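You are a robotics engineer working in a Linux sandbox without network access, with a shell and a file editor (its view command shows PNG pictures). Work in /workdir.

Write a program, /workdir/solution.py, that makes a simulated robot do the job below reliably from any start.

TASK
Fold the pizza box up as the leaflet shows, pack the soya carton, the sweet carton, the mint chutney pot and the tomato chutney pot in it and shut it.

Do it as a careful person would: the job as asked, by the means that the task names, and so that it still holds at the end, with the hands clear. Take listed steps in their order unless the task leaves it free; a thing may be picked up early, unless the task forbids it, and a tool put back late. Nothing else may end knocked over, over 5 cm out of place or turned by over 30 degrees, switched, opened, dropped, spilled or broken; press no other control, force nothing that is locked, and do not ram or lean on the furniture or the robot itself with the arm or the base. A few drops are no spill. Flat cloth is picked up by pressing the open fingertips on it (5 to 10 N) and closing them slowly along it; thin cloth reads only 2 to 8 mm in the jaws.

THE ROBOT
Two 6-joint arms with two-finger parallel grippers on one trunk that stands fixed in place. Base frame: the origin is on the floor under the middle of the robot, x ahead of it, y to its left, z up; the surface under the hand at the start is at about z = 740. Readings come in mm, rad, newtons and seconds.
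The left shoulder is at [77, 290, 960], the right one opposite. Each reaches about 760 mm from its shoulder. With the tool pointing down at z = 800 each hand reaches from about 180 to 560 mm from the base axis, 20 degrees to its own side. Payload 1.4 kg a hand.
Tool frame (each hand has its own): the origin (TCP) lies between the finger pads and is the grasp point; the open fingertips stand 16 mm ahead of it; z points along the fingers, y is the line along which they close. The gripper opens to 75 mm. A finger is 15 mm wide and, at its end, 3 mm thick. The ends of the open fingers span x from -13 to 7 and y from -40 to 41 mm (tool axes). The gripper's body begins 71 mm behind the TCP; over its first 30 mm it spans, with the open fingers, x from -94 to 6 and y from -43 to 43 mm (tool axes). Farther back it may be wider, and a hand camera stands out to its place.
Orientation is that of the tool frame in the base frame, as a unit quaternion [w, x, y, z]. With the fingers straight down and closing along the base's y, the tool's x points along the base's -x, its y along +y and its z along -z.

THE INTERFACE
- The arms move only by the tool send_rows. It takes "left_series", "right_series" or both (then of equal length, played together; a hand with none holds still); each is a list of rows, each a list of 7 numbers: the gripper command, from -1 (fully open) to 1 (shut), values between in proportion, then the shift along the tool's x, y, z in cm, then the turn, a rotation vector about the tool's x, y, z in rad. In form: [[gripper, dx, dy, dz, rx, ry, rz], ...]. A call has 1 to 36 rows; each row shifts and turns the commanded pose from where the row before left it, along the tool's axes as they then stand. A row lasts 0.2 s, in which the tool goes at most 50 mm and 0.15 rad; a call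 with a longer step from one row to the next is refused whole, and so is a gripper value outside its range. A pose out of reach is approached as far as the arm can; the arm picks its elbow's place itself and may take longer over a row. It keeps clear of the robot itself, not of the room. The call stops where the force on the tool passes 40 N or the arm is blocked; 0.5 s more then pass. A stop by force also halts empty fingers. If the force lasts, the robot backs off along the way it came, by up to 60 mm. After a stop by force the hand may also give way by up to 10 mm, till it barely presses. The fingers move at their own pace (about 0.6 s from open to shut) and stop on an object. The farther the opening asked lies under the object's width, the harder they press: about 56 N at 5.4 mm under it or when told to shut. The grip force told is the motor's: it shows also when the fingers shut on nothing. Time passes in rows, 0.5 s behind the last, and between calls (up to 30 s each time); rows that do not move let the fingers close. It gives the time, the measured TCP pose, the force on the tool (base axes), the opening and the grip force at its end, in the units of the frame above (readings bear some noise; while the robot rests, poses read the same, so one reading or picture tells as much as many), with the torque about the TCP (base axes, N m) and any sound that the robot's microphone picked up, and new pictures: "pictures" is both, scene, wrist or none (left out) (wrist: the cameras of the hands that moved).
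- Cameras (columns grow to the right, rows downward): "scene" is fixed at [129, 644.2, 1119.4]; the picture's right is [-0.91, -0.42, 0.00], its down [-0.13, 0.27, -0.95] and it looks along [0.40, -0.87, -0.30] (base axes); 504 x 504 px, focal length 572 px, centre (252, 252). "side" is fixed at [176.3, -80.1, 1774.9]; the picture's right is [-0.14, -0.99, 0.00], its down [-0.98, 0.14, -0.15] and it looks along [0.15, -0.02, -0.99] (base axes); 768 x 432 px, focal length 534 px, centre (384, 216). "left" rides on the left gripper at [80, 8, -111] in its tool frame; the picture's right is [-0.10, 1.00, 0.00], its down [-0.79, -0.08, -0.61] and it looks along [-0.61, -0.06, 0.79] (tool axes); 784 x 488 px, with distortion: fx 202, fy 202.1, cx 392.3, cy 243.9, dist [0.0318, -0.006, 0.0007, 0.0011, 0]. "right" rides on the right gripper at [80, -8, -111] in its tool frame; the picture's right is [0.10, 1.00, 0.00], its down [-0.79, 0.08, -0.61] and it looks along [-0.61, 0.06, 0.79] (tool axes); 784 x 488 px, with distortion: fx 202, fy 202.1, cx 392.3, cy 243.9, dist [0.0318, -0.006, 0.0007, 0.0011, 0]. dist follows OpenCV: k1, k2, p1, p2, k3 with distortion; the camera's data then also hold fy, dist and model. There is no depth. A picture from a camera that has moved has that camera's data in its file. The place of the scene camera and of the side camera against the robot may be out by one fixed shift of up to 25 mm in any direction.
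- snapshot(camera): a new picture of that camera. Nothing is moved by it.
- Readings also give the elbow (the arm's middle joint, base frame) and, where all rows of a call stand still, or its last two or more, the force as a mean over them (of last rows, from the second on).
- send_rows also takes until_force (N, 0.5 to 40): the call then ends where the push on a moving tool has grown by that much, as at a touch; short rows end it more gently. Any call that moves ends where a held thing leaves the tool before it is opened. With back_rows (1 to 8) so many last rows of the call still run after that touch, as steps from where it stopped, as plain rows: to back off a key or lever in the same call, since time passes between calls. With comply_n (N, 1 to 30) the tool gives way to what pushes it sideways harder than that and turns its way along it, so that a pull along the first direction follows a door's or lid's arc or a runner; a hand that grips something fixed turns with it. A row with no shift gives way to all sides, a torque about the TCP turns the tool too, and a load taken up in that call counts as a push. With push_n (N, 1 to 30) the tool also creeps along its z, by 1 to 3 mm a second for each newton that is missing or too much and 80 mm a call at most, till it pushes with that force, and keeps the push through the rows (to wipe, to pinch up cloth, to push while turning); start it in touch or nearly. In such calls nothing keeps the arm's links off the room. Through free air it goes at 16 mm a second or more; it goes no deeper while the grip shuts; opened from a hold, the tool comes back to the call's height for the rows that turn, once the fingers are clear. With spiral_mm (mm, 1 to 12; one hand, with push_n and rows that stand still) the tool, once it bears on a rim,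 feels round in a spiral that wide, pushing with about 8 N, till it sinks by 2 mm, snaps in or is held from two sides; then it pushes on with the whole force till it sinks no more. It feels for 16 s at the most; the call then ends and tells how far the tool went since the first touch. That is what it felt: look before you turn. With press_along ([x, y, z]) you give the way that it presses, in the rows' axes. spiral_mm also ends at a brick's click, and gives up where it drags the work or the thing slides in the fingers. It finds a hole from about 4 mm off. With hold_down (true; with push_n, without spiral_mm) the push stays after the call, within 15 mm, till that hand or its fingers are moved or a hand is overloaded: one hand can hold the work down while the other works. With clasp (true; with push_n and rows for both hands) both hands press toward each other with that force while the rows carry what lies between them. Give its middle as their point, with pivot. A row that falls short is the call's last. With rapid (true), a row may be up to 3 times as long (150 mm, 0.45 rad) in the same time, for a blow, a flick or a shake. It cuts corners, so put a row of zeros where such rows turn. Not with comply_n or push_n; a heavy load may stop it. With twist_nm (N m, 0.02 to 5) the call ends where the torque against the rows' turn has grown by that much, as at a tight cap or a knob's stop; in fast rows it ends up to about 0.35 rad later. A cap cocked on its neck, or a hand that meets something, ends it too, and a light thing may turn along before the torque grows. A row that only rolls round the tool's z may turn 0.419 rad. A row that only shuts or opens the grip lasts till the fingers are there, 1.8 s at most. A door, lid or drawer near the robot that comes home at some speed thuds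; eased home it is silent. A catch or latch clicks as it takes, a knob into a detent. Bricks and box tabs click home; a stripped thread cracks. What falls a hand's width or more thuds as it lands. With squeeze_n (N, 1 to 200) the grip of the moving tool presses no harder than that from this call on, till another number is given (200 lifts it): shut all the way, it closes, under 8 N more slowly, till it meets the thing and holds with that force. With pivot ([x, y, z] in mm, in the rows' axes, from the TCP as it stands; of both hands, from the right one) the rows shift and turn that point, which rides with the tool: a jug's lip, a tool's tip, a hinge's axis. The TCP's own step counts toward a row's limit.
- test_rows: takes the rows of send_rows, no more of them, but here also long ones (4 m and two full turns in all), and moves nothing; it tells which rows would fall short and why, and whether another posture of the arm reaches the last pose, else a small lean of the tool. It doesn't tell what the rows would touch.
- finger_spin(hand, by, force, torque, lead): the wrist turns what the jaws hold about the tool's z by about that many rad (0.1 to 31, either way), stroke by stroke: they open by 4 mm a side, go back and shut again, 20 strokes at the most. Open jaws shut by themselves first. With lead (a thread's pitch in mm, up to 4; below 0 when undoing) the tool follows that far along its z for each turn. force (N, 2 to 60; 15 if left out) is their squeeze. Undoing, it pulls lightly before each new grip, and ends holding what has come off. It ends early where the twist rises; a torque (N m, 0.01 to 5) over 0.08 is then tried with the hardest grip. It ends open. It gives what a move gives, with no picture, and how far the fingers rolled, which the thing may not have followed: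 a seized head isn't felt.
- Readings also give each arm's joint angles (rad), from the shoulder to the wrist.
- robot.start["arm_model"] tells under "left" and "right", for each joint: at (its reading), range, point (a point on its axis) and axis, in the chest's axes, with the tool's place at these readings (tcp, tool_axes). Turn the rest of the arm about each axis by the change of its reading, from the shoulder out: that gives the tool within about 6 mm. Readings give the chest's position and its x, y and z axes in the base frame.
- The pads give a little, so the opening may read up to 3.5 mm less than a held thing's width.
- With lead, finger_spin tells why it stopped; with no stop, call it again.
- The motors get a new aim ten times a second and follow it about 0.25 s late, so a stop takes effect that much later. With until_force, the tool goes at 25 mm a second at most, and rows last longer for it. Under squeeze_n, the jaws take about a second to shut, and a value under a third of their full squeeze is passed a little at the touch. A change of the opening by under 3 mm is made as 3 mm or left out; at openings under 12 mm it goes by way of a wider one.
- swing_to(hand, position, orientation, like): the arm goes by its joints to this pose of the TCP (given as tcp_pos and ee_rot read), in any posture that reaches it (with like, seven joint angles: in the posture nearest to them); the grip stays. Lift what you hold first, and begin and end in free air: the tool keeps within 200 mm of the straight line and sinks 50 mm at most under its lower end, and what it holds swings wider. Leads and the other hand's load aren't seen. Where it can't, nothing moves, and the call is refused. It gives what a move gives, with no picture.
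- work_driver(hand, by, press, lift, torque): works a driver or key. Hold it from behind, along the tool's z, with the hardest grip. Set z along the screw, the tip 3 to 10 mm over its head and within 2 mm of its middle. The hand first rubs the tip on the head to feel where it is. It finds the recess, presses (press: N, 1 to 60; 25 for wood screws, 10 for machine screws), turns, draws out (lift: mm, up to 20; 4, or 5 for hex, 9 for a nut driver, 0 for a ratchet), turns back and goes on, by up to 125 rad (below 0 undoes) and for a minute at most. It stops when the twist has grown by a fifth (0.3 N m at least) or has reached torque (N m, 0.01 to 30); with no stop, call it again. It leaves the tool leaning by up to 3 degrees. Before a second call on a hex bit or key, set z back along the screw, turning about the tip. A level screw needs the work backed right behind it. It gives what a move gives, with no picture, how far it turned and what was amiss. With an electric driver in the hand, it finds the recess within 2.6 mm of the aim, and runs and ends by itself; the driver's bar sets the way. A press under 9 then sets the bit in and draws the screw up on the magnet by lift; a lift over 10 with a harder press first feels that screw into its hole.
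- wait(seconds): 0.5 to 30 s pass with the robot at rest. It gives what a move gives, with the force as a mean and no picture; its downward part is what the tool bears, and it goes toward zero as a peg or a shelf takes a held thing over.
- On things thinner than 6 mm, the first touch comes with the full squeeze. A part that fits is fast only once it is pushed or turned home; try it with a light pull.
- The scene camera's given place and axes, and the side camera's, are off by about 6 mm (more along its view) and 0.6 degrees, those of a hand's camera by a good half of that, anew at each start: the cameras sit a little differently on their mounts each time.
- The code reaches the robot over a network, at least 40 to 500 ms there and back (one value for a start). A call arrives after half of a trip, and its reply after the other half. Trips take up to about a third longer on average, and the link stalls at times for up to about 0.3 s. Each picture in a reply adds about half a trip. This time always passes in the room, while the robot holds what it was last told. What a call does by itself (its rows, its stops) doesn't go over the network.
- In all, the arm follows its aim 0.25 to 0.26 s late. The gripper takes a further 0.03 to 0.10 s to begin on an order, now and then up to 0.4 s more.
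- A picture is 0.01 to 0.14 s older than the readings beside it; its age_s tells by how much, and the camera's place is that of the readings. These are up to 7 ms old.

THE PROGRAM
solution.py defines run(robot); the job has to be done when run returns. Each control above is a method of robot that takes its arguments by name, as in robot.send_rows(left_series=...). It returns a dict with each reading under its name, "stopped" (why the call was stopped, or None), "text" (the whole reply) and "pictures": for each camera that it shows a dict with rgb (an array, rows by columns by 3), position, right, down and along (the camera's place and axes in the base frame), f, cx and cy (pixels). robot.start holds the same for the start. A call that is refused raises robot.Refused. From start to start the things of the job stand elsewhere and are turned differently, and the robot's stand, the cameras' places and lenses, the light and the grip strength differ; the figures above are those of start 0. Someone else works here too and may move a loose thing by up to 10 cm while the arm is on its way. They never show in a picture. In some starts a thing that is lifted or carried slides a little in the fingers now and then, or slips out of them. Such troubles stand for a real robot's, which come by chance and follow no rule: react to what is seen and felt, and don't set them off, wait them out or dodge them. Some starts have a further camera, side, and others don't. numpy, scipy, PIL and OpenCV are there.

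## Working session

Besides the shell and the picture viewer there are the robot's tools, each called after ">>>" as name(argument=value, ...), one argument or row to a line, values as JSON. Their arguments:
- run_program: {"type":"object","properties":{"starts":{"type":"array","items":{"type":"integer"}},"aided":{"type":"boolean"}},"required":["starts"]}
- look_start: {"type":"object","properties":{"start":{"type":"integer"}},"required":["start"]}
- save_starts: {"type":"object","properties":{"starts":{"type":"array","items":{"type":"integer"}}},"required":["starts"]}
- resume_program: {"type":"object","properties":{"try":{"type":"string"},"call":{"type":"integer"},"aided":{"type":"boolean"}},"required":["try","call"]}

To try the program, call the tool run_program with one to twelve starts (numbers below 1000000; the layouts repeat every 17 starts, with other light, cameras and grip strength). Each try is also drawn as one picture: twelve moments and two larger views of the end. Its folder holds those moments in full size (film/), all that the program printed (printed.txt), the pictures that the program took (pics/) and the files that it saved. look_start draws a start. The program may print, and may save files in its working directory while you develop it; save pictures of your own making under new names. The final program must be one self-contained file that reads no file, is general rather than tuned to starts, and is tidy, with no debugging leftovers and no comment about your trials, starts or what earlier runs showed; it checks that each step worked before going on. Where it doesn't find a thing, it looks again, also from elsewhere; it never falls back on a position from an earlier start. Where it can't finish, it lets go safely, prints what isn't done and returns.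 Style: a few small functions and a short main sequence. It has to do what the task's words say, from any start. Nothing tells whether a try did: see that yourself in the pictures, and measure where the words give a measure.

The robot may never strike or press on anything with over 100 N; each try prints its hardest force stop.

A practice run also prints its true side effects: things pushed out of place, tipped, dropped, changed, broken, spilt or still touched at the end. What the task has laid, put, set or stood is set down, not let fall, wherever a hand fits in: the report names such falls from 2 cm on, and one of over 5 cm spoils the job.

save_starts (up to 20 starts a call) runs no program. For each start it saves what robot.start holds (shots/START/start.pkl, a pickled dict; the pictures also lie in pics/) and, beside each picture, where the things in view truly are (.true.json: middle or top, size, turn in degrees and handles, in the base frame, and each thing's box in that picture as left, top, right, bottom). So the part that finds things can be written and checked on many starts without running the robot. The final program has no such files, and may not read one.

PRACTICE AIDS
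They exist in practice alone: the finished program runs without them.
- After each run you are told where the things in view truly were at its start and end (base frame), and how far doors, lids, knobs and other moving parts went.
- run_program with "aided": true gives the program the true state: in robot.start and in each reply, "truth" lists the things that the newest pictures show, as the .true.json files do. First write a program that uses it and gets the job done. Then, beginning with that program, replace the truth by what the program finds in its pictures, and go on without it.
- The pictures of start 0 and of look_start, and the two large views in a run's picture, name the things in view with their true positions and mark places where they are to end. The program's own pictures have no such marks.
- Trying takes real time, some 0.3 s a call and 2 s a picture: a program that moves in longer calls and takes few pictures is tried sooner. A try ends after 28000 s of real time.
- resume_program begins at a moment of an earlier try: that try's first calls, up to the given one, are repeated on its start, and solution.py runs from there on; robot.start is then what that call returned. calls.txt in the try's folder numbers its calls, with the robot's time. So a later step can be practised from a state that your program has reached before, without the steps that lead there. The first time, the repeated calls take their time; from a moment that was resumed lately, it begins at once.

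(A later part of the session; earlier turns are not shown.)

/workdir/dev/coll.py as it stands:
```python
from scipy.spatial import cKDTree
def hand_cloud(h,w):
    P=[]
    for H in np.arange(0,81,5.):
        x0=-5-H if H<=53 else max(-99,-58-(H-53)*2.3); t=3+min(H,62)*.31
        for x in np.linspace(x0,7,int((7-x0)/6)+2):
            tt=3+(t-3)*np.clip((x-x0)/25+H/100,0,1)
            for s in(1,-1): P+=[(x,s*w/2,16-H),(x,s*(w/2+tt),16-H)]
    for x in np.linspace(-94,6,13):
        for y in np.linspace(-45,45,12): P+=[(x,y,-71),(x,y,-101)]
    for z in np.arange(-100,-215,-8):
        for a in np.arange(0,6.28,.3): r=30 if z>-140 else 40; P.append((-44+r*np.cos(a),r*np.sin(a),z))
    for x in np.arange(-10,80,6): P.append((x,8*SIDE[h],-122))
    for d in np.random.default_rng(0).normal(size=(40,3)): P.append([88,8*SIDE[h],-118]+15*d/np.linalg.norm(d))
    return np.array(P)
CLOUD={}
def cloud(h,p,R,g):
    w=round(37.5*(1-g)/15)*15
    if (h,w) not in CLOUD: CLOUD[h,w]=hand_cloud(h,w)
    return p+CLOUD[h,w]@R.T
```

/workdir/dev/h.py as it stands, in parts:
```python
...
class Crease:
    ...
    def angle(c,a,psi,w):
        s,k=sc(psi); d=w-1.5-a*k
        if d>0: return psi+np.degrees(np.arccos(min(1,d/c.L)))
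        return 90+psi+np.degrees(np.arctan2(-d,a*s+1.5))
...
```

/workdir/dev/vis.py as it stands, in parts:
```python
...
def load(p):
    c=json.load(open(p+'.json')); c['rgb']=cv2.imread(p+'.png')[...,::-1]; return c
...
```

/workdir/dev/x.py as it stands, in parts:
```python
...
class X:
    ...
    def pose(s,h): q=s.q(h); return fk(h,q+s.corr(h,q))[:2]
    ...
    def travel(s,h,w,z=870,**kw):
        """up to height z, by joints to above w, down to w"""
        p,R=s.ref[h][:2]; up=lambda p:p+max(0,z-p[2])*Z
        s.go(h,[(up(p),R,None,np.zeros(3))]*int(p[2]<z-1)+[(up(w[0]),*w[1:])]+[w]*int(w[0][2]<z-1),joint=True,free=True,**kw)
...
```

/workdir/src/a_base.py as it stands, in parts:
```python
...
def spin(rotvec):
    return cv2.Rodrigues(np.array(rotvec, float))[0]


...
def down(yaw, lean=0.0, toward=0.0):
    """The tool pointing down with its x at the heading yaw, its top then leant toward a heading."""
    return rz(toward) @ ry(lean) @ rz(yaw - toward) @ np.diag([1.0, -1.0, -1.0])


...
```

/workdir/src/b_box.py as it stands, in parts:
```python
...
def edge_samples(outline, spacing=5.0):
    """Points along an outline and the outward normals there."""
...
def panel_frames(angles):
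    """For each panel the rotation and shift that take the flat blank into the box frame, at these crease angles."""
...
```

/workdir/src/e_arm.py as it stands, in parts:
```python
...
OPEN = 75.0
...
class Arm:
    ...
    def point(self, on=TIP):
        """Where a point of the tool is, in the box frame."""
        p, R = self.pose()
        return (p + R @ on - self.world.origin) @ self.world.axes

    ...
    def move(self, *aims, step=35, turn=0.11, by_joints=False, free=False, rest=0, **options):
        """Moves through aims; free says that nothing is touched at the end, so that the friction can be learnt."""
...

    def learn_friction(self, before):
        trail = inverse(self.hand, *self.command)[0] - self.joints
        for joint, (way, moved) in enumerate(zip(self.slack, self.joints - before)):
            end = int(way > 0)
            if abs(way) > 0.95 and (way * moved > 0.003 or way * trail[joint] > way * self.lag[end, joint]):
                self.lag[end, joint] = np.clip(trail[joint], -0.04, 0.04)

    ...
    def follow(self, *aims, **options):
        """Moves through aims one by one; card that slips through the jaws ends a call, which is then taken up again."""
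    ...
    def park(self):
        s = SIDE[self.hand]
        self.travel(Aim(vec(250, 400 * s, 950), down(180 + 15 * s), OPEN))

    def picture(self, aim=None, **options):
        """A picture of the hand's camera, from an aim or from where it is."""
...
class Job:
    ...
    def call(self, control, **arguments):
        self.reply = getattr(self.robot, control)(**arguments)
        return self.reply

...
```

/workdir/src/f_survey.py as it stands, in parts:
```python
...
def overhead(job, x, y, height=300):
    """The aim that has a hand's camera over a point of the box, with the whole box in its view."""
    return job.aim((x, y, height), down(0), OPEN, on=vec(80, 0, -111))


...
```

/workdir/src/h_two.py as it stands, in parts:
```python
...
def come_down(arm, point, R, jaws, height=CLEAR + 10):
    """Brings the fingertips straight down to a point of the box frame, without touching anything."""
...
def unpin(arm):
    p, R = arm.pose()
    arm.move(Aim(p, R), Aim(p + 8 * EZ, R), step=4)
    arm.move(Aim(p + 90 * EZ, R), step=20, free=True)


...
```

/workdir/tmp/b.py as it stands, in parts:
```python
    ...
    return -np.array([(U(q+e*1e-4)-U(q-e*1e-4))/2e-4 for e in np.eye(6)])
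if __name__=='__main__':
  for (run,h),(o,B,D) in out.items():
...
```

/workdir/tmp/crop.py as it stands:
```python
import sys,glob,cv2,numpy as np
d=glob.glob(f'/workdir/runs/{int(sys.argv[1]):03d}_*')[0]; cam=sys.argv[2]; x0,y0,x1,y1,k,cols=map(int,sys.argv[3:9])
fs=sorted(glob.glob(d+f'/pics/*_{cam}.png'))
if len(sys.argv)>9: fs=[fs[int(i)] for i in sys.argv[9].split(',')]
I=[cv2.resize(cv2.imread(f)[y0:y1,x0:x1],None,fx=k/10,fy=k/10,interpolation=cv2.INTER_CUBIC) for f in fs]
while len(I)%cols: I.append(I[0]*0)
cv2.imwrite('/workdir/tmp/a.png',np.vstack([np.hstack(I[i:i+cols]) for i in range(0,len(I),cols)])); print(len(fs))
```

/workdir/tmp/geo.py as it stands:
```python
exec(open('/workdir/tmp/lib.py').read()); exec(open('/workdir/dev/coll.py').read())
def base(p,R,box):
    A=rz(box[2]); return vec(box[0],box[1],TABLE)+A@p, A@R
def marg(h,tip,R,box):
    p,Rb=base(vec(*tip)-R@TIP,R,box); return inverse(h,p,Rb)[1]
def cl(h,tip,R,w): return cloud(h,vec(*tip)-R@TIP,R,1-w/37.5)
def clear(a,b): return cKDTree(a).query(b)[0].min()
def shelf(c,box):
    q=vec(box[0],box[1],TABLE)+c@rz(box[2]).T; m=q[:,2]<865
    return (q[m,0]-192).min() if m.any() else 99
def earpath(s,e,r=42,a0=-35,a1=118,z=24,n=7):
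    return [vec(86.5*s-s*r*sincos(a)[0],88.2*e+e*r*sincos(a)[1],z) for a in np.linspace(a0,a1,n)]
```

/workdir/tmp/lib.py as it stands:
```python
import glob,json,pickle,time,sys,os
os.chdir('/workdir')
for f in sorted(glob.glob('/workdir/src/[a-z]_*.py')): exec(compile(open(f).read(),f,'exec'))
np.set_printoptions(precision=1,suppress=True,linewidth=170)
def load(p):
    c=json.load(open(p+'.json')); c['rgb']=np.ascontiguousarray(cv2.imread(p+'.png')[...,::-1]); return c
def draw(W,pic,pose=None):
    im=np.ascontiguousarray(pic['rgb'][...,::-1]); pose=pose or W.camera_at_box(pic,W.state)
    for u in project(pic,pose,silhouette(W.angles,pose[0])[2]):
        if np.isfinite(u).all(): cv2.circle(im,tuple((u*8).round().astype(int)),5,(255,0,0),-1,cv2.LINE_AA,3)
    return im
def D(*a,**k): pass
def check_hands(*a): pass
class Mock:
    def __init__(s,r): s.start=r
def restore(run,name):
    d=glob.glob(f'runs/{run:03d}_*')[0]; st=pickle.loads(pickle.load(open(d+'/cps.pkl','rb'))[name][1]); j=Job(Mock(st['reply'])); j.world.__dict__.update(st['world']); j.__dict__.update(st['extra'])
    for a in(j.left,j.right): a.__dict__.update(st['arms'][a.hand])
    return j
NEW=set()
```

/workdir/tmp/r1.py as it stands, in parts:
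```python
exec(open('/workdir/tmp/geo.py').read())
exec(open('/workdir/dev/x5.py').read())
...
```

```bash
cd /workdir && cat > dev/x5.py <<'E'
QUIET=True
def rx(d): return spin(np.radians(d)*EX)
def on_panel(name,x,y,z,**angles):
    R,t=(part[list(PANELS).index(name)] for part in panel_frames([angles.get(c,0) for c in CREASES]))
    return R@vec(x,y,z)+t
def lid_way(j,back,lid,lean,press=0):
    R=rx(-lean)@down(0,12); tilt=90-back-lid
    if tilt>lean-17:
        return j.aim(on_panel('lid',0,314.7,-1.5,back=back,lid=lid),R,0,on=vec(0,12.3,-14))
    return j.aim(on_panel('lid',0,280,-1.5,back=back,lid=lid),R,0,(0,0,-press),on=TIP+3*EY*min(1,max(0,(90-lid)/60)))
def experiment(j):
    a,h=j.right,j.left; W=j.world
    pin(h,20,-40,down(-90,25,-90),press=14); D('pin',h.point())
    w=W.angle('wing+'); R=down(90,90-w,0)
    def st(b,l,jaws=None): return j.aim(on_panel('wing+',82+24,275,0,back=b,lid=l,**{'wing+':w}),R,jaws,on=vec(0,0,8))
    come_down(a,on_panel('wing+',82+16,275,0,**{'wing+':w}),R,45)
    a.move(st(0,0,0),rest=6,squeeze_n=20); D('pinch',a.width,a.grip)
    for b,l in ((5,6),(15,10),(30,10),(45,10),(60,10),(75,10),(88,10),(92,15)):
        a.follow(st(b,l),step=15); D('lift',b,a.width)
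    for b,l in ((75,5),(55,3),(42,2)):
        a.follow(st(b,l),step=15); D('lower',b,a.width)
    a.move(st(42,2,30),rest=3,squeeze_n=200); D('open')
    p,R=a.pose(); a.move(Aim(p+55*EZ,R)); D("out"); unpin(h); cp('lifted')
    R=rx(42)@down(0,10); come_down(h,(15,-78,60),R,0,90); h.move(j.aim((15,-78,48),R,force=(0,0,-10)),step=4); D('horn',h.point())
    a.travel(j.aim((40,330,180),rx(-15)@down(0,20),0),height=0); a.move(j.aim((0,330,80),rx(-30)@down(0,12),0),free=True); D('behind')
    for b in range(32,95,12): a.move(lid_way(j,b,8,30),step=20); D('push',b)
    cp('up')
    for l in (20,35,50,62,70,75,80,84): a.move(lid_way(j,90,l,20),step=10); D('lid',l,a.point())
    cp('tucked')
    p,R=h.pose(); h.move(Aim(p,R),Aim(p-70*R[:,2],R),step=10); D('horn out'); h.park()
    for l,f in ((87,0),(90,2),(90,6),(90,15)): a.move(lid_way(j,90,l,15,f),step=5); D('lid',l,f,a.point())
    cp('pressed')
    a.move(lid_way(j,90,90,15)); p,R=a.pose(); a.move(Aim(p+15*EZ,R),step=4); D('off'); a.move(Aim(p+150*EZ,R)); D('off')
    a.picture(overhead(j,55,30)); D('end')
E
./mk x5 65 end
```

```text
065_start13 651
```

>>> resume_program(
  try="065_start13",
  call=651,
  aided=true,
)

```text
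start 13: the program ran to its end; ended at 1262 s after 21 calls; force stops 0; side effects: snack box is still touched; snack box right dust is still touched; picture: runs/068_start13/film.png
truly, at the start (base frame, mm): pizza box middle [392.0, -180.0, 741.0], turned -172.0 degrees; soya carton middle [381.0, 186.0, 764.0], turned -101.0 degrees; pizza box inside top [393.0, -182.0, 743.0], turned -172.0 degrees; sweet carton middle [459.0, 171.0, 760.0], turned -101.0 degrees; mint chutney pot middle [231.0, 216.0, 763.0], turned -101.0 degrees; tomato chutney pot middle [305.0, 201.0, 763.0], turned -101.0 degrees; snack board middle [344.0, 194.0, 744.0], turned -101.0 degrees; pizza box right front ear middle [266.0, -79.0, 741.0], turned to -0.0 degrees (shut 90.0, open 0.0); pizza box right side middle [282.0, -195.0, 741.0], turned to 0.0 degrees (shut 90.0, open 0.0); pizza box inner wall middle [369.0, -9.0, 741.0], turned to 0.0 degrees (shut 90.0, open 0.0); pizza box front wall middle [376.0, -64.0, 741.0], turned to -0.0 degrees (shut 90.0, open 0.0); pizza box wall top middle [373.0, -36.0, 741.0], turned to -0.0 degrees (shut 90.0, open 0.0); pizza box right back ear middle [298.0, -310.0, 741.0], turned to 0.0 degrees (shut 90.0, open 0.0); pizza box left front ear middle [487.0, -48.0, 741.0], turned to -0.0 degrees (shut 90.0, open 0.0); pizza box back wall middle [408.0, -296.0, 741.0], turned to -0.0 degrees (shut 90.0, open 0.0); pizza box left side middle [503.0, -165.0, 741.0], turned to 0.0 degrees (shut 90.0, open 0.0)
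truly, at the end (base frame, mm): pizza box middle [354.0, -87.0, 742.0], turned -178.0 degrees; soya carton middle [381.0, 186.0, 764.0], turned -101.0 degrees; pizza box inside top [354.0, -89.0, 743.0], turned -178.0 degrees; sweet carton middle [459.0, 171.0, 760.0], turned -101.0 degrees; mint chutney pot middle [231.0, 216.0, 763.0], turned -101.0 degrees; tomato chutney pot middle [305.0, 201.0, 763.0], turned -101.0 degrees; pizza box inner wall middle [351.0, -3.0, 767.0], turned to 88.9 degrees (shut 90.0, open 0.0); pizza box front wall middle [351.0, 5.0, 767.0], turned to 89.4 degrees (shut 90.0, open 0.0); pizza box right lid wing middle [272.0, -167.0, 882.0], turned to 83.6 degrees (shut 90.0, open 0.0); pizza box wall top middle [351.0, 1.0, 792.0], turned to 90.3 degrees (shut 90.0, open 0.0); pizza box right side middle [267.0, -90.0, 767.0], turned to 89.3 degrees (shut 90.0, open 0.0); pizza box lid flap middle [356.0, -167.0, 970.0], turned to 77.2 degrees (shut 90.0, open 0.0); pizza box lid middle [356.0, -184.0, 878.0], turned to 1.4 degrees (shut 90.0, open 0.0); pizza box left side middle [440.0, -85.0, 767.0], turned to 89.3 degrees (shut 90.0, open 0.0); pizza box right back ear middle [297.0, -177.0, 767.0], turned to 89.4 degrees (shut 90.0, open 0.0); pizza box back wall middle [356.0, -180.0, 767.0], turned to 86.9 degrees (shut 90.0, open 0.0)
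truly, parts that move: pizza box right front ear turns from 90 (shut) to 0 (open) degrees: -0 at the start, -0 to 89.6 on the way, 89.6 at the end; pizza box right side turns from 90 (shut) to 0 (open) degrees: 0 at the start, 0 to 89.3 on the way, 89.3 at the end; pizza box inner wall turns from 90 (shut) to 0 (open) degrees: 0 at the start, 0 to 88.9 on the way, 88.9 at the end; pizza box front wall turns from 90 (shut) to 0 (open) degrees: -0 at the start, -0 to 89.4 on the way, 89.4 at the end; pizza box wall top turns from 90 (shut) to 0 (open) degrees: -0 at the start, -0 to 90.3 on the way, 90.3 at the end; pizza box right back ear turns from 90 (shut) to 0 (open) degrees: 0 at the start, 0 to 89.6 on the way, 89.4 at the end; pizza box left front ear turns from 90 (shut) to 0 (open) degrees: -0 at the start, -0 to -0 on the way, -0 at the end; pizza box back wall turns from 90 (shut) to 0 (open) degrees: -0 at the start, -0 to 86.9 on the way, 86.9 at the end
```

```bash
cd /workdir && ./pr
```

```text
runs/068_start13
657 pin0 [ 19.9 -40.    9.8] 
658 pin [ 17.2 -39.1   7.5] 
663 pinch 10.0 0.1 
664 lift 5 2.7  lid=-1
665 lift 15 2.7  w+=84 lid=3
666 lift 30 2.7 
667 lift 45 2.7  box(355,-87,0,182,0)
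668 lift 60 2.7  be+=87 lid=2
669 lift 75 3.0  be+=88 lid=1
670 lift 88 3.8  w+=85
  ## 671 right hand out of reach, approached as far as the arm can : row 2 (row 2: the arm would meet the other arm; short by 11.0 mm and 0.0 rad)
EXC Stopped('the right hand fell short') ['experiment:1046', 'follow:645', 'move:619']
672 end t=1262  be+=89 w+=84 near16
```

```bash
cd /workdir && python3 - <<'E'
import re
p='src/e_arm.py'; s=open(p).read()
s=s.replace('''    def learn_friction(self, before):''','''    def work_jaws(self, opening, squeeze=200):
        """Opens or shuts the jaws without moving the arm, and tells their width then."""
        self.jaws = opening
        self.job.call('send_rows', **{self.hand + '_series': [[1 - 2 * opening / OPEN, 0, 0, 0, 0, 0, 0]]}, squeeze_n=squeeze)
        return self.width

    def learn_friction(self, before):''')
open(p,'w').write(s)
p='dev/x5.py'; s=open(p).read()
s=s.replace("pin(h,20,-40,down(-90,25,-90),press=14)","pin(h,15,-30,rx(30)@down(0,10),0,press=14)")
s=s.replace("a.move(st(0,0,0),rest=6,squeeze_n=20)","a.work_jaws(0,20)").replace("a.move(st(42,2,30),rest=3,squeeze_n=200)","a.work_jaws(30)")
s=s.replace("((5,6),(15,10),(30,10),(45,10),(60,10),(75,10),(88,10),(92,15))","((5,3),(15,5),(30,5),(45,5),(60,5),(75,5),(91,8))")
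open(p,'w').write(s)
E
./mk x5 65 end
```

```text
065_start13 651
```

>>> resume_program(
  try="065_start13",
  call=651,
  aided=true,
)

```text
start 13: the program ran to its end; ended at 1319 s after 53 calls; force stops 0; side effects: none; picture: runs/069_start13/film.png
truly, at the start (base frame, mm): pizza box middle [392.0, -180.0, 741.0], turned -172.0 degrees; soya carton middle [381.0, 186.0, 764.0], turned -101.0 degrees; pizza box inside top [393.0, -182.0, 743.0], turned -172.0 degrees; sweet carton middle [459.0, 171.0, 760.0], turned -101.0 degrees; mint chutney pot middle [231.0, 216.0, 763.0], turned -101.0 degrees; tomato chutney pot middle [305.0, 201.0, 763.0], turned -101.0 degrees; snack board middle [344.0, 194.0, 744.0], turned -101.0 degrees; pizza box right front ear middle [266.0, -79.0, 741.0], turned to -0.0 degrees (shut 90.0, open 0.0); pizza box right side middle [282.0, -195.0, 741.0], turned to 0.0 degrees (shut 90.0, open 0.0); pizza box inner wall middle [369.0, -9.0, 741.0], turned to 0.0 degrees (shut 90.0, open 0.0); pizza box front wall middle [376.0, -64.0, 741.0], turned to -0.0 degrees (shut 90.0, open 0.0); pizza box wall top middle [373.0, -36.0, 741.0], turned to -0.0 degrees (shut 90.0, open 0.0); pizza box right back ear middle [298.0, -310.0, 741.0], turned to 0.0 degrees (shut 90.0, open 0.0); pizza box left front ear middle [487.0, -48.0, 741.0], turned to -0.0 degrees (shut 90.0, open 0.0); pizza box back wall middle [408.0, -296.0, 741.0], turned to -0.0 degrees (shut 90.0, open 0.0); pizza box left side middle [503.0, -165.0, 741.0], turned to 0.0 degrees (shut 90.0, open 0.0)
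truly, at the end (base frame, mm): pizza box middle [360.0, -67.0, 741.0], turned -172.0 degrees; soya carton middle [381.0, 186.0, 764.0], turned -101.0 degrees; pizza box inside top [360.0, -69.0, 743.0], turned -172.0 degrees; sweet carton middle [459.0, 171.0, 760.0], turned -101.0 degrees; mint chutney pot middle [231.0, 216.0, 763.0], turned -101.0 degrees; tomato chutney pot middle [305.0, 201.0, 763.0], turned -101.0 degrees; pizza box lid middle [363.0, -88.0, 832.0], turned to 67.6 degrees (shut 90.0, open 0.0); pizza box lid flap middle [350.0, 4.0, 886.0], turned to -7.9 degrees (shut 90.0, open 0.0); pizza box left lid wing middle [443.0, -64.0, 817.0], turned to 87.6 degrees (shut 90.0, open 0.0); pizza box right lid wing middle [279.0, -87.0, 817.0], turned to 87.6 degrees (shut 90.0, open 0.0); pizza box back wall middle [373.0, -160.0, 767.0], turned to 84.0 degrees (shut 90.0, open 0.0); pizza box left back ear middle [431.0, -147.0, 767.0], turned to 89.2 degrees (shut 90.0, open 0.0); pizza box right back ear middle [314.0, -163.0, 767.0], turned to 89.2 degrees (shut 90.0, open 0.0); pizza box left side middle [446.0, -55.0, 767.0], turned to 89.6 degrees (shut 90.0, open 0.0); pizza box wall top middle [347.0, 20.0, 791.0], turned to 91.9 degrees (shut 90.0, open 0.0); pizza box right side middle [274.0, -80.0, 767.0], turned to 89.6 degrees (shut 90.0, open 0.0)
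truly, parts that move: pizza box right front ear turns from 90 (shut) to 0 (open) degrees: -0 at the start, -0 to 90 on the way, 89.6 at the end; pizza box right side turns from 90 (shut) to 0 (open) degrees: 0 at the start, 0 to 89.6 on the way, 89.6 at the end; pizza box inner wall turns from 90 (shut) to 0 (open) degrees: 0 at the start, 0 to 89 on the way, 87.3 at the end; pizza box front wall turns from 90 (shut) to 0 (open) degrees: -0 at the start, -0 to 90.5 on the way, 89.4 at the end; pizza box wall top turns from 90 (shut) to 0 (open) degrees: -0 at the start, -0 to 91.9 on the way, 91.9 at the end; pizza box right back ear turns from 90 (shut) to 0 (open) degrees: 0 at the start, 0 to 89.4 on the way, 89.2 at the end; pizza box left front ear turns from 90 (shut) to 0 (open) degrees: -0 at the start, -0 to -0 on the way, -0 at the end; pizza box back wall turns from 90 (shut) to 0 (open) degrees: -0 at the start, -0 to 84 on the way, 84 at the end
```

```bash
cd /workdir && ./pr
```

```text
runs/069_start13
654 pin0 [ 15.5 -29.8  10.2] 
655 pin [ 10.4 -28.7   6.3] 
660 pinch 2.4 22.5 
661 lift 5 2.7  lid=-3
662 lift 15 2.4  w+=84 lid=2
663 lift 30 2.7 
664 lift 45 2.7  w+=85
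665 lift 60 2.7  box(354,-87,1,181,0)
666 lift 75 2.7  be+=88 lid=1
667 lift 91 3.5  be+=89 lid=-2
668 lower 75 3.0  be+=88 w+=83 lid=3
669 lower 55 3.0  be+=88 w+=85 lid=15 flap=78
670 lower 42 2.7  lid=11
671 open  w+=82 lid=3
672 out 
678 horn [ 13.3 -77.9  50. ]  front=90 box(356,-86,0,181,0)
680 behind 
681 push 32 
682 push 44  lid=4
683 push 56  lid=6
684 push 68  lid=8
685 push 80  lid=9
686 push 92  lid=11
687 lid 20 [ -2.   52.5 180.3]  lid=17
688 lid 35 [ -1.9  20.4 162.7]  lid=32
689 lid 50 [ -3.   -7.3 140. ]  top=90 w+=86 lid=48 w-=86
690 lid 62 [ -3.6 -24.  116.9]  w+=87 lid=61 w-=87
691 lid 70 [ -3.9 -30.5 104.2]  lid=67
692 lid 75 [ -3.7 -31.2 103.1] 
693 lid 80 [ -4.5 -34.3  96.4]  front=90 top=92 lid=70 flap=87
694 lid 84 [ -4.6 -34.7  95.9] 
695 horn out  inner=87 lid=83 flap=-22 box(360,-66,0,188,0)
697 lid 87 0 [ -3.1 -48.6  62.9]  lid=88 flap=6
698 lid 90 2 [ -3.  -48.7  56.6]  lid=91 flap=-0
699 lid 90 6 [ -3.5 -49.1  56.7]  flap=-3
700 lid 90 15 [ -3.4 -49.1  52.9]  lid=94 flap=-53
702 off  lid=89 flap=-8
703 off  lid=68
704 end  be+=89 back=84
704 end t=1319 
```

```bash
cd /workdir && python3 - <<'E'
s=open('dev/x5.py').read()
s=s[:s.index('def experiment')]+'''def experiment(j):
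    a,h=j.right,j.left; W=j.world
    for l in (20,35,50,62): a.move(lid_way(j,90,l,20),step=10)
    D('lid')
    h.move(j.aim((15,-74,50),rx(18)@down(0,10),force=(0,0,-2)),turn=0.05); D('horn',h.point())
    for l in (68,74,79,83): a.move(lid_way(j,90,l,20),step=10); D('lid',l,a.point())
    cp('tucked')
    p,R=h.pose(); h.move(Aim(p,R),j.aim((15,-90,90),rx(25)@down(0,10)),j.aim((15,-130,110),rx(25)@down(0,10)),step=10); D('horn out'); h.park()
    for l,f in ((87,0),(90,2),(90,6),(90,15)): a.move(lid_way(j,90,l,15,f),step=5); D('lid',l,f,a.point())
    cp('pressed')
    a.move(lid_way(j,90,90,15)); p,R=a.pose(); a.move(Aim(p+15*EZ,R),step=4); D('off'); a.move(Aim(p+150*EZ,R)); D('off')
    a.picture(overhead(j,55,150)); D('end'); j.call('wait',seconds=10); a.picture(overhead(j,55,0)); D('end')
'''
open('dev/x6.py','w').write(s)
E
./mk x6 69 up
```

```text
069_start13 686
```

>>> resume_program(
  try="069_start13",
  call=686,
  aided=true,
)

```text
start 13: the program ran to its end; ended at 1335 s after 21 calls; force stops 0; side effects: none; picture: runs/070_start13/film.png
truly, at the start (base frame, mm): pizza box middle [392.0, -180.0, 741.0], turned -172.0 degrees; soya carton middle [381.0, 186.0, 764.0], turned -101.0 degrees; pizza box inside top [393.0, -182.0, 743.0], turned -172.0 degrees; sweet carton middle [459.0, 171.0, 760.0], turned -101.0 degrees; mint chutney pot middle [231.0, 216.0, 763.0], turned -101.0 degrees; tomato chutney pot middle [305.0, 201.0, 763.0], turned -101.0 degrees; snack board middle [344.0, 194.0, 744.0], turned -101.0 degrees; pizza box right front ear middle [266.0, -79.0, 741.0], turned to -0.0 degrees (shut 90.0, open 0.0); pizza box right side middle [282.0, -195.0, 741.0], turned to 0.0 degrees (shut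 90.0, open 0.0); pizza box inner wall middle [369.0, -9.0, 741.0], turned to 0.0 degrees (shut 90.0, open 0.0); pizza box front wall middle [376.0, -64.0, 741.0], turned to -0.0 degrees (shut 90.0, open 0.0); pizza box wall top middle [373.0, -36.0, 741.0], turned to -0.0 degrees (shut 90.0, open 0.0); pizza box right back ear middle [298.0, -310.0, 741.0], turned to 0.0 degrees (shut 90.0, open 0.0); pizza box left front ear middle [487.0, -48.0, 741.0], turned to -0.0 degrees (shut 90.0, open 0.0); pizza box back wall middle [408.0, -296.0, 741.0], turned to -0.0 degrees (shut 90.0, open 0.0); pizza box left side middle [503.0, -165.0, 741.0], turned to 0.0 degrees (shut 90.0, open 0.0)
truly, at the end (base frame, mm): pizza box middle [355.0, -84.0, 742.0], turned -179.0 degrees; soya carton middle [381.0, 186.0, 764.0], turned -101.0 degrees; pizza box inside top [355.0, -85.0, 743.0], turned -179.0 degrees; sweet carton middle [459.0, 171.0, 760.0], turned -101.0 degrees; mint chutney pot middle [231.0, 216.0, 763.0], turned -101.0 degrees; tomato chutney pot middle [305.0, 201.0, 763.0], turned -101.0 degrees; pizza box lid middle [355.0, -88.0, 788.0], turned to 91.9 degrees (shut 90.0, open 0.0); pizza box wall top middle [353.0, 5.0, 792.0], turned to 90.0 degrees (shut 90.0, open 0.0); pizza box left lid wing middle [438.0, -84.0, 769.0], turned to 87.9 degrees (shut 90.0, open 0.0); pizza box left side middle [442.0, -81.0, 767.0], turned to 89.4 degrees (shut 90.0, open 0.0); pizza box left back ear middle [416.0, -170.0, 767.0], turned to 89.8 degrees (shut 90.0, open 0.0); pizza box back wall middle [357.0, -175.0, 767.0], turned to 90.3 degrees (shut 90.0, open 0.0); pizza box inner wall middle [353.0, 1.0, 767.0], turned to 89.2 degrees (shut 90.0, open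 0.0); pizza box lid flap middle [353.0, -2.0, 764.0], turned to 88.4 degrees (shut 90.0, open 0.0); pizza box front wall middle [353.0, 8.0, 767.0], turned to 89.4 degrees (shut 90.0, open 0.0); pizza box right lid wing middle [272.0, -88.0, 769.0], turned to 87.9 degrees (shut 90.0, open 0.0)
truly, parts that move: pizza box right front ear turns from 90 (shut) to 0 (open) degrees: -0 at the start, -0 to 90 on the way, 89.6 at the end; pizza box right side turns from 90 (shut) to 0 (open) degrees: 0 at the start, 0 to 89.4 on the way, 89.4 at the end; pizza box inner wall turns from 90 (shut) to 0 (open) degrees: 0 at the start, 0 to 89.2 on the way, 89.2 at the end; pizza box front wall turns from 90 (shut) to 0 (open) degrees: -0 at the start, -0 to 90.5 on the way, 89.4 at the end; pizza box wall top turns from 90 (shut) to 0 (open) degrees: -0 at the start, -0 to 90.3 on the way, 90 at the end; pizza box right back ear turns from 90 (shut) to 0 (open) degrees: 0 at the start, 0 to 89.8 on the way, 89.8 at the end; pizza box left front ear turns from 90 (shut) to 0 (open) degrees: -0 at the start, -0 to 90 on the way, 89.6 at the end; pizza box back wall turns from 90 (shut) to 0 (open) degrees: -0 at the start, -0 to 90.3 on the way, 90.3 at the end
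```

```bash
cd /workdir && ./pr
```

```text
runs/070_start13
690 lid  top=90 w+=87 lid=61 w-=87
691 horn [ 17.3 -80.1  45.6]  front=89 flap=96
692 lid 68 [ -2.9 -30.5 104.8]  lid=66 flap=99
693 lid 74 [ -2.9 -35.2  94. ]  lid=72 flap=102 near16
694 lid 79 [ -3.3 -38.1  83.3]  lid=77 flap=104 box(355,-84,0,181,0) near10
695 lid 83 [ -3.3 -38.3  72.1]  lid=84 near14
696 horn out  flap=93 near13
698 lid 87 0 [ -2.2 -43.4  60.3]  lid=87
699 lid 90 2 [ -2.  -43.6  51.5]  lid=91 flap=89
700 lid 90 6 [ -2.1 -43.8  50.5]  lid=92
701 lid 90 15 [ -2.  -44.3  50.7]  flap=88
703 off 
704 off 
705 end  be+=90 back=90
707 end 
707 end t=1334 
```

View /workdir/runs/070_start13/film.png

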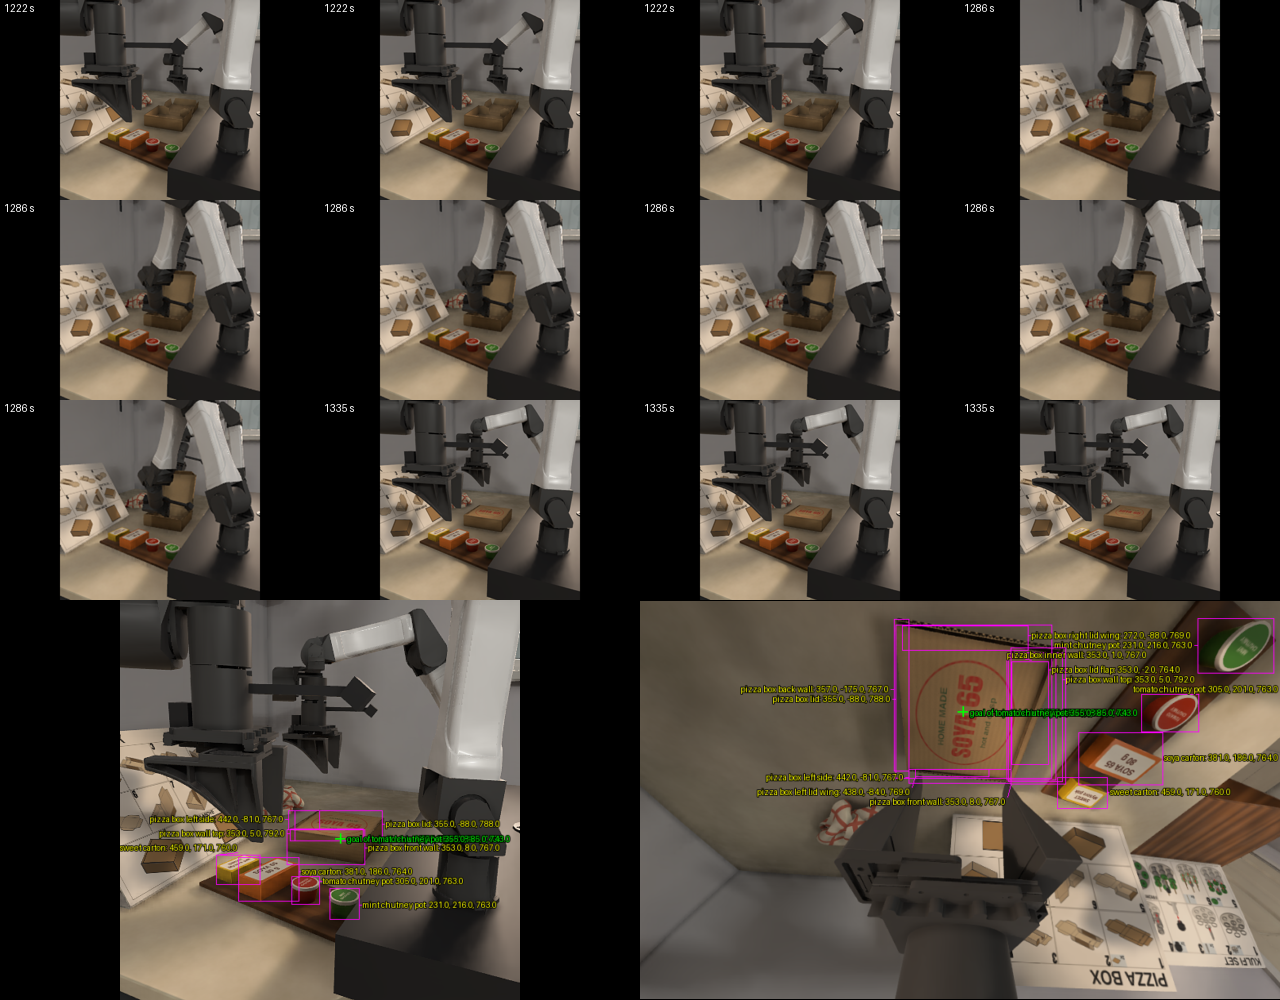

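```bash
cd /workdir && python3 tmp/crop.py 70 right 0 0 784 488 10 1
```

```text
2
```

View /workdir/tmp/a.png

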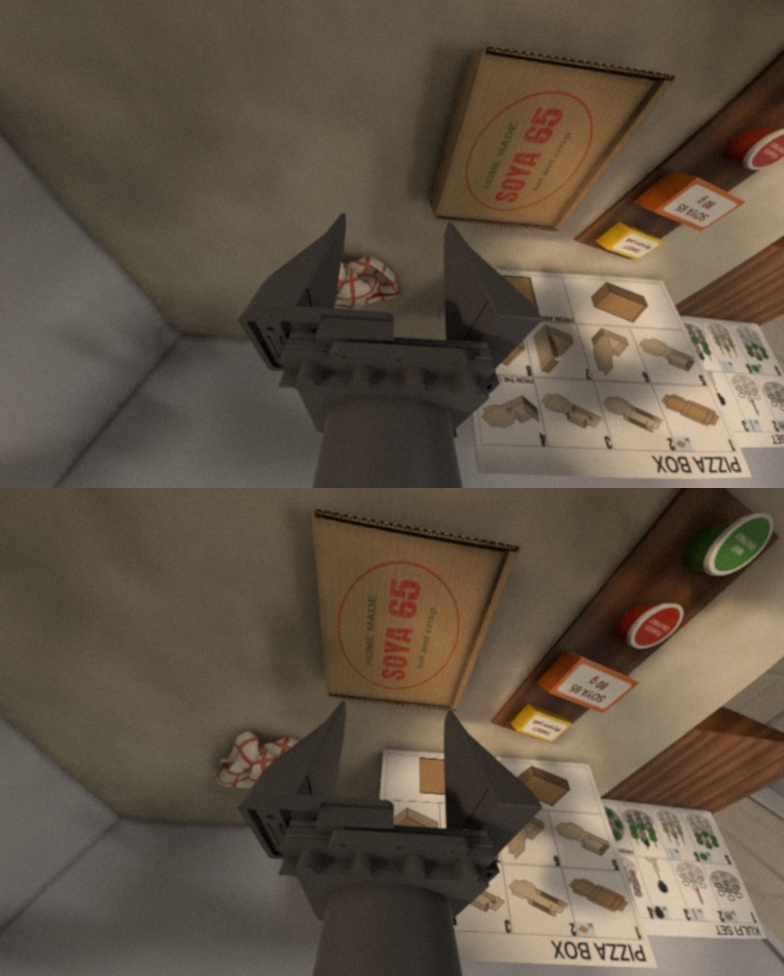

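```bash
cd /workdir && ls shots | tr '\n' ' '; cat > tmp/it1.py <<'E'
import json,cv2,numpy as np
N=['soya carton','sweet carton','mint chutney pot','tomato chutney pot']
rows=[]
for s in range(17):
    im=cv2.imread(f'shots/{s}/pics/000_left.png'); T=json.load(open(f'shots/{s}/pics/000_left.true.json')); T=T if isinstance(T,list) else T['things']
    row=[]
    for n in N:
        t=[t for t in T if t['name']==n]; c=np.zeros((100,100,3),np.uint8)
        if t:
            l,tp,r,b=t[0]['box']; c=cv2.resize(cv2.getRectSubPix(im,(70,70),((l+r)/2,(tp+b)/2)),(100,100),interpolation=cv2.INTER_CUBIC)
        row.append(c)
    rows.append(np.hstack(row))
rows.append(rows[0]*0)
cv2.imwrite('tmp/a.png',np.vstack([np.hstack(rows[i:i+3]) for i in range(0,18,3)]))
E
python3 tmp/it1.py
```

```text
0 1 10 11 12 13 14 15 16 2 3 4 5 6 7 8 9 Traceback (most recent call last):
  File "/workdir/tmp/it1.py", line 10, in <module>
    l,tp,r,b=t[0]['box']; c=cv2.resize(cv2.getRectSubPix(im,(70,70),((l+r)/2,(tp+b)/2)),(100,100),interpolation=cv2.INTER_CUBIC)
             ~~~~^^^^^^^
KeyError: 'box'
```

View /workdir/tmp/a.png

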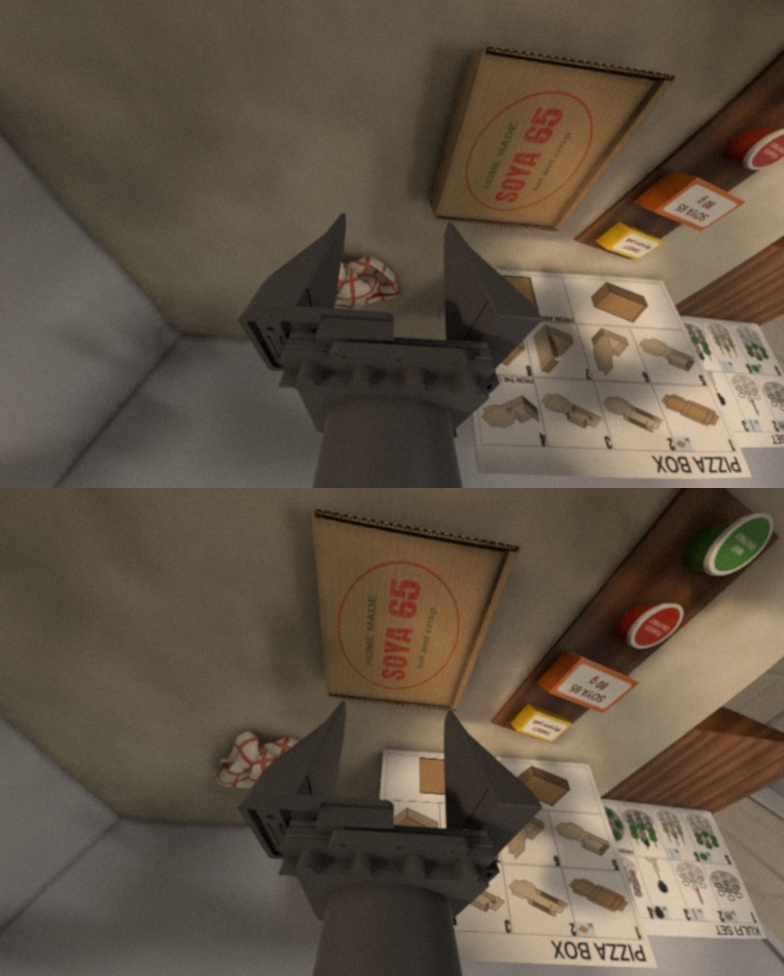

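```bash
cd /workdir && cat > tmp/lay.py <<'E'
exec(open('/workdir/tmp/geo.py').read())
def truth(s):
    o={}
    for f in glob.glob(f'shots/{s}/pics/*.true.json'):
        T=json.load(open(f)); T=T if isinstance(T,list) else T['things']
        for t in T: o[t['name']]=t
    return o
def rect(t):
    a,b=t['size'][0]/2,t['size'][1]/2; P=edge_samples(vec((a,b),(-a,b),(-a,-b),(a,-b)),3)[0]
    return (P@rz(t['yaw']).T)[:,:2]+t['centre'][:2]
ITEMS=['soya carton','sweet carton','mint chutney pot','tomato chutney pot']
if __name__=='__main__':
  for s in range(17):
    T=truth(s); B=rect(T['snack board']); I=np.vstack([rect(T[n]) for n in ITEMS if n in T]); b=T['pizza box']; s0=vec(*b['centre'][:2],b['yaw']%360)
    g=vec(385,-190,184); d=[cKDTree(B).query((EDGE_POINT@rz(p[2]).T)[:,:2]+p[:2])[0].min() for p in np.linspace(s0,g,12)]
    m=lambda P:P[(P[:,0]>250)&(P[:,0]<500),1].min()
    print(s,s0,T['snack board']['centre'][:2],T['snack board']['yaw'],'board ymin %.0f items %.0f  gap start %.0f min %.0f end %.0f'%(m(B),m(I),d[0],min(d),d[-1]),[n for n in T if 'pizza' not in n and n not in ITEMS+['snack board']], [tuple(int(v) for v in T[n]['centre'][:2]) for n in (ITEMS[1],ITEMS[2])])
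E
python3 tmp/lay.py
```

```text
Traceback (most recent call last):
  File "/workdir/tmp/lay.py", line 14, in <module>
    T=truth(s); B=rect(T['snack board']); I=np.vstack([rect(T[n]) for n in ITEMS if n in T]); b=T['pizza box']; s0=vec(*b['centre'][:2],b['yaw']%360)
                       ~^^^^^^^^^^^^^^^
KeyError: 'snack board'
```

```bash
cd /workdir && ls shots/0 shots/0/pics shots/1/pics; head -c 700 shots/0/pics/*left.true.json; echo; python3 -c "
import json,glob
for f in glob.glob('shots/0/pics/*.true.json'):
    T=json.load(open(f)); print(f,type(T), list(T) if isinstance(T,dict) else '', [t['name'] for t in (T if isinstance(T,list) else T['things']) if 'pizza' not in t['name']])
"
```

```text
shots/0:
pics
start.pkl

shots/0/pics:
000_left.json
000_left.png
000_left.true.json
000_right.json
000_right.png
000_right.true.json
000_scene.json
000_scene.png
000_scene.true.json
000_side.json
000_side.png
000_side.true.json

shots/1/pics:
000_left.json
000_left.png
000_left.true.json
000_right.json
000_right.png
000_right.true.json
000_scene.json
000_scene.png
000_scene.true.json
000_side.json
000_side.png
000_side.true.json
{"time_s": 0.0, "things": [{"name": "pizza box", "centre": [365.0, -182.0, 741.0], "size": [173.0, 183.0, 3.0], "yaw": -157.0, "tilt": 0, "foot_top_z": [740.0, 743.0], "box": [166, 120, 307, 237]}, {"name": "soya carton", "centre": [414.0, 111.0, 764.0], "size": [100.0, 52.0, 32.0], "yaw": -84.0, "tilt": 0, "foot_top_z": [748.0, 780.0], "box": [361, 184, 417, 224]}, {"name": "pizza box inside", "top": [366.0, -183.0, 743.0], "size": [146.0, 146.0], "yaw": -157.0}, {"name": "sweet carton", "centre": [493.0, 119.0, 760.0], "size": [72.0, 42.0, 24.0], "yaw": -84.0, "tilt": 0, "foot_top_z": [748.0, 772.0], "box": [379, 220, 414, 246]}, {"name": "mint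 chutney pot", "centre": [262.0, 96.0, 763.0],
shots/0/pics/000_side.true.json <class 'dict'> ['time_s', 'things'] ['soya carton', 'sweet carton', 'mint chutney pot', 'tomato chutney pot']
shots/0/pics/000_scene.true.json <class 'dict'> ['time_s', 'things'] ['soya carton', 'sweet carton', 'mint chutney pot', 'tomato chutney pot']
shots/0/pics/000_right.true.json <class 'dict'> ['time_s', 'things'] ['soya carton', 'sweet carton', 'mint chutney pot', 'tomato chutney pot']
shots/0/pics/000_left.true.json <class 'dict'> ['time_s', 'things'] ['soya carton', 'sweet carton', 'mint chutney pot', 'tomato chutney pot']
```

```bash
cd /workdir && python3 - <<'E'
s=open('tmp/lay.py').read()
s=s.replace("    return o\n","    o.setdefault('snack board',dict(centre=[round(v) for v in (vec(*o['sweet carton']['centre'])+o['mint chutney pot']['centre'])/2],size=[130,300],yaw=o['soya carton']['yaw'],fake=1))\n    return o\n")
s=s.replace("print(s,s0,","print(s,'' if 'fake' in T['snack board'] else 'B',s0,")
open('tmp/lay.py','w').write(s)
s=open('tmp/it1.py').read(); open('tmp/it1.py','w').write(s.replace("t['name']==n]","t['name']==n and 'box' in t]"))
E
python3 tmp/lay.py; python3 tmp/it1.py
```

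```text
0  [ 365. -182.  203.] [378, 108] -84.0 board ymin 29 items 59  gap start 12 min 12 end 31 [] [(493, 119), (262, 96)]
1 B [ 392. -124.  209.] [396.0, 199.0] -94.0 board ymin 127 items 146  gap start 51 min 51 end 118 [] [(513, 191), (281, 206)]
2 B [366.   5. 162.] [382.0, 297.0] -80.0 board ymin 208 items 251  gap start 12 min 12 end 211 [] [(497, 318), (268, 277)]
3 B [ 412. -172.  194.] [420.0, 155.0] -88.0 board ymin 85 items 105  gap start 54 min 54 end 78 [] [(537, 159), (305, 152)]
4 B [ 415. -174.  184.] [334.0, 182.0] 2.0 board ymin 30 items 43  gap start 11 min 11 end 24 [] [(329, 299), (339, 67)]
5 B [ 357. -129.  171.] [371.0, 219.0] -118.0 board ymin 93 items 125  gap start 41 min 41 end 84 [] [(474, 165), (269, 272)]
6 B [413. -58. 172.] [383.0, 237.0] -88.0 board ymin 167 items 188  gap start 24 min 24 end 161 [] [(500, 241), (268, 234)]
7  [ 480. -217.  163.] [448, 90] -85.0 board ymin 12 items 41  gap start 34 min 8 end 8 [] [(563, 100), (332, 79)]
8 B [426. -42. 225.] [497.0, 327.0] -18.0 board ymin 169 items 190  gap start 45 min 45 end 166 [] [(534, 438), (461, 218)]
9  [ 274. -312.  139.] [444, -36] -143.0 board ymin -193 items -165  gap start 30 min 0 end 1 ['towel'] [(515, -129), (374, 56)]
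10 B [ 432. -262.  174.] [380.0, 88.0] -94.0 board ymin 15 items 34  gap start 80 min 7 end 7 [] [(497, 80), (266, 95)]
11  [ 470. -152.  162.] [436, 138] -75.0 board ymin 37 items 81  gap start 18 min 18 end 33 [] [(548, 168), (324, 108)]
12 B [ 515. -134.  162.] [459.0, 284.0] 63.0 board ymin 191 items 237  gap start 94 min 94 end 183 [] [(355, 337), (561, 231)]
13 B [ 392. -180.  188.] [344.0, 194.0] -101.0 board ymin 102 items 132  gap start 82 min 82 end 95 [] [(459, 171), (231, 216)]
14 B [427. -91. 209.] [420.0, 239.0] -108.0 board ymin 145 items 173  gap start 56 min 56 end 143 [] [(531, 202), (310, 275)]
15 B [478. -81. 192.] [429.0, 232.0] -86.0 board ymin 157 items 184  gap start 45 min 45 end 154 [] [(545, 240), (314, 224)]
16  [329. -75. 183.] [428, 330] 156.0 board ymin 168 items 191  gap start 50 min 50 end 156 [] [(381, 224), (476, 436)]
```

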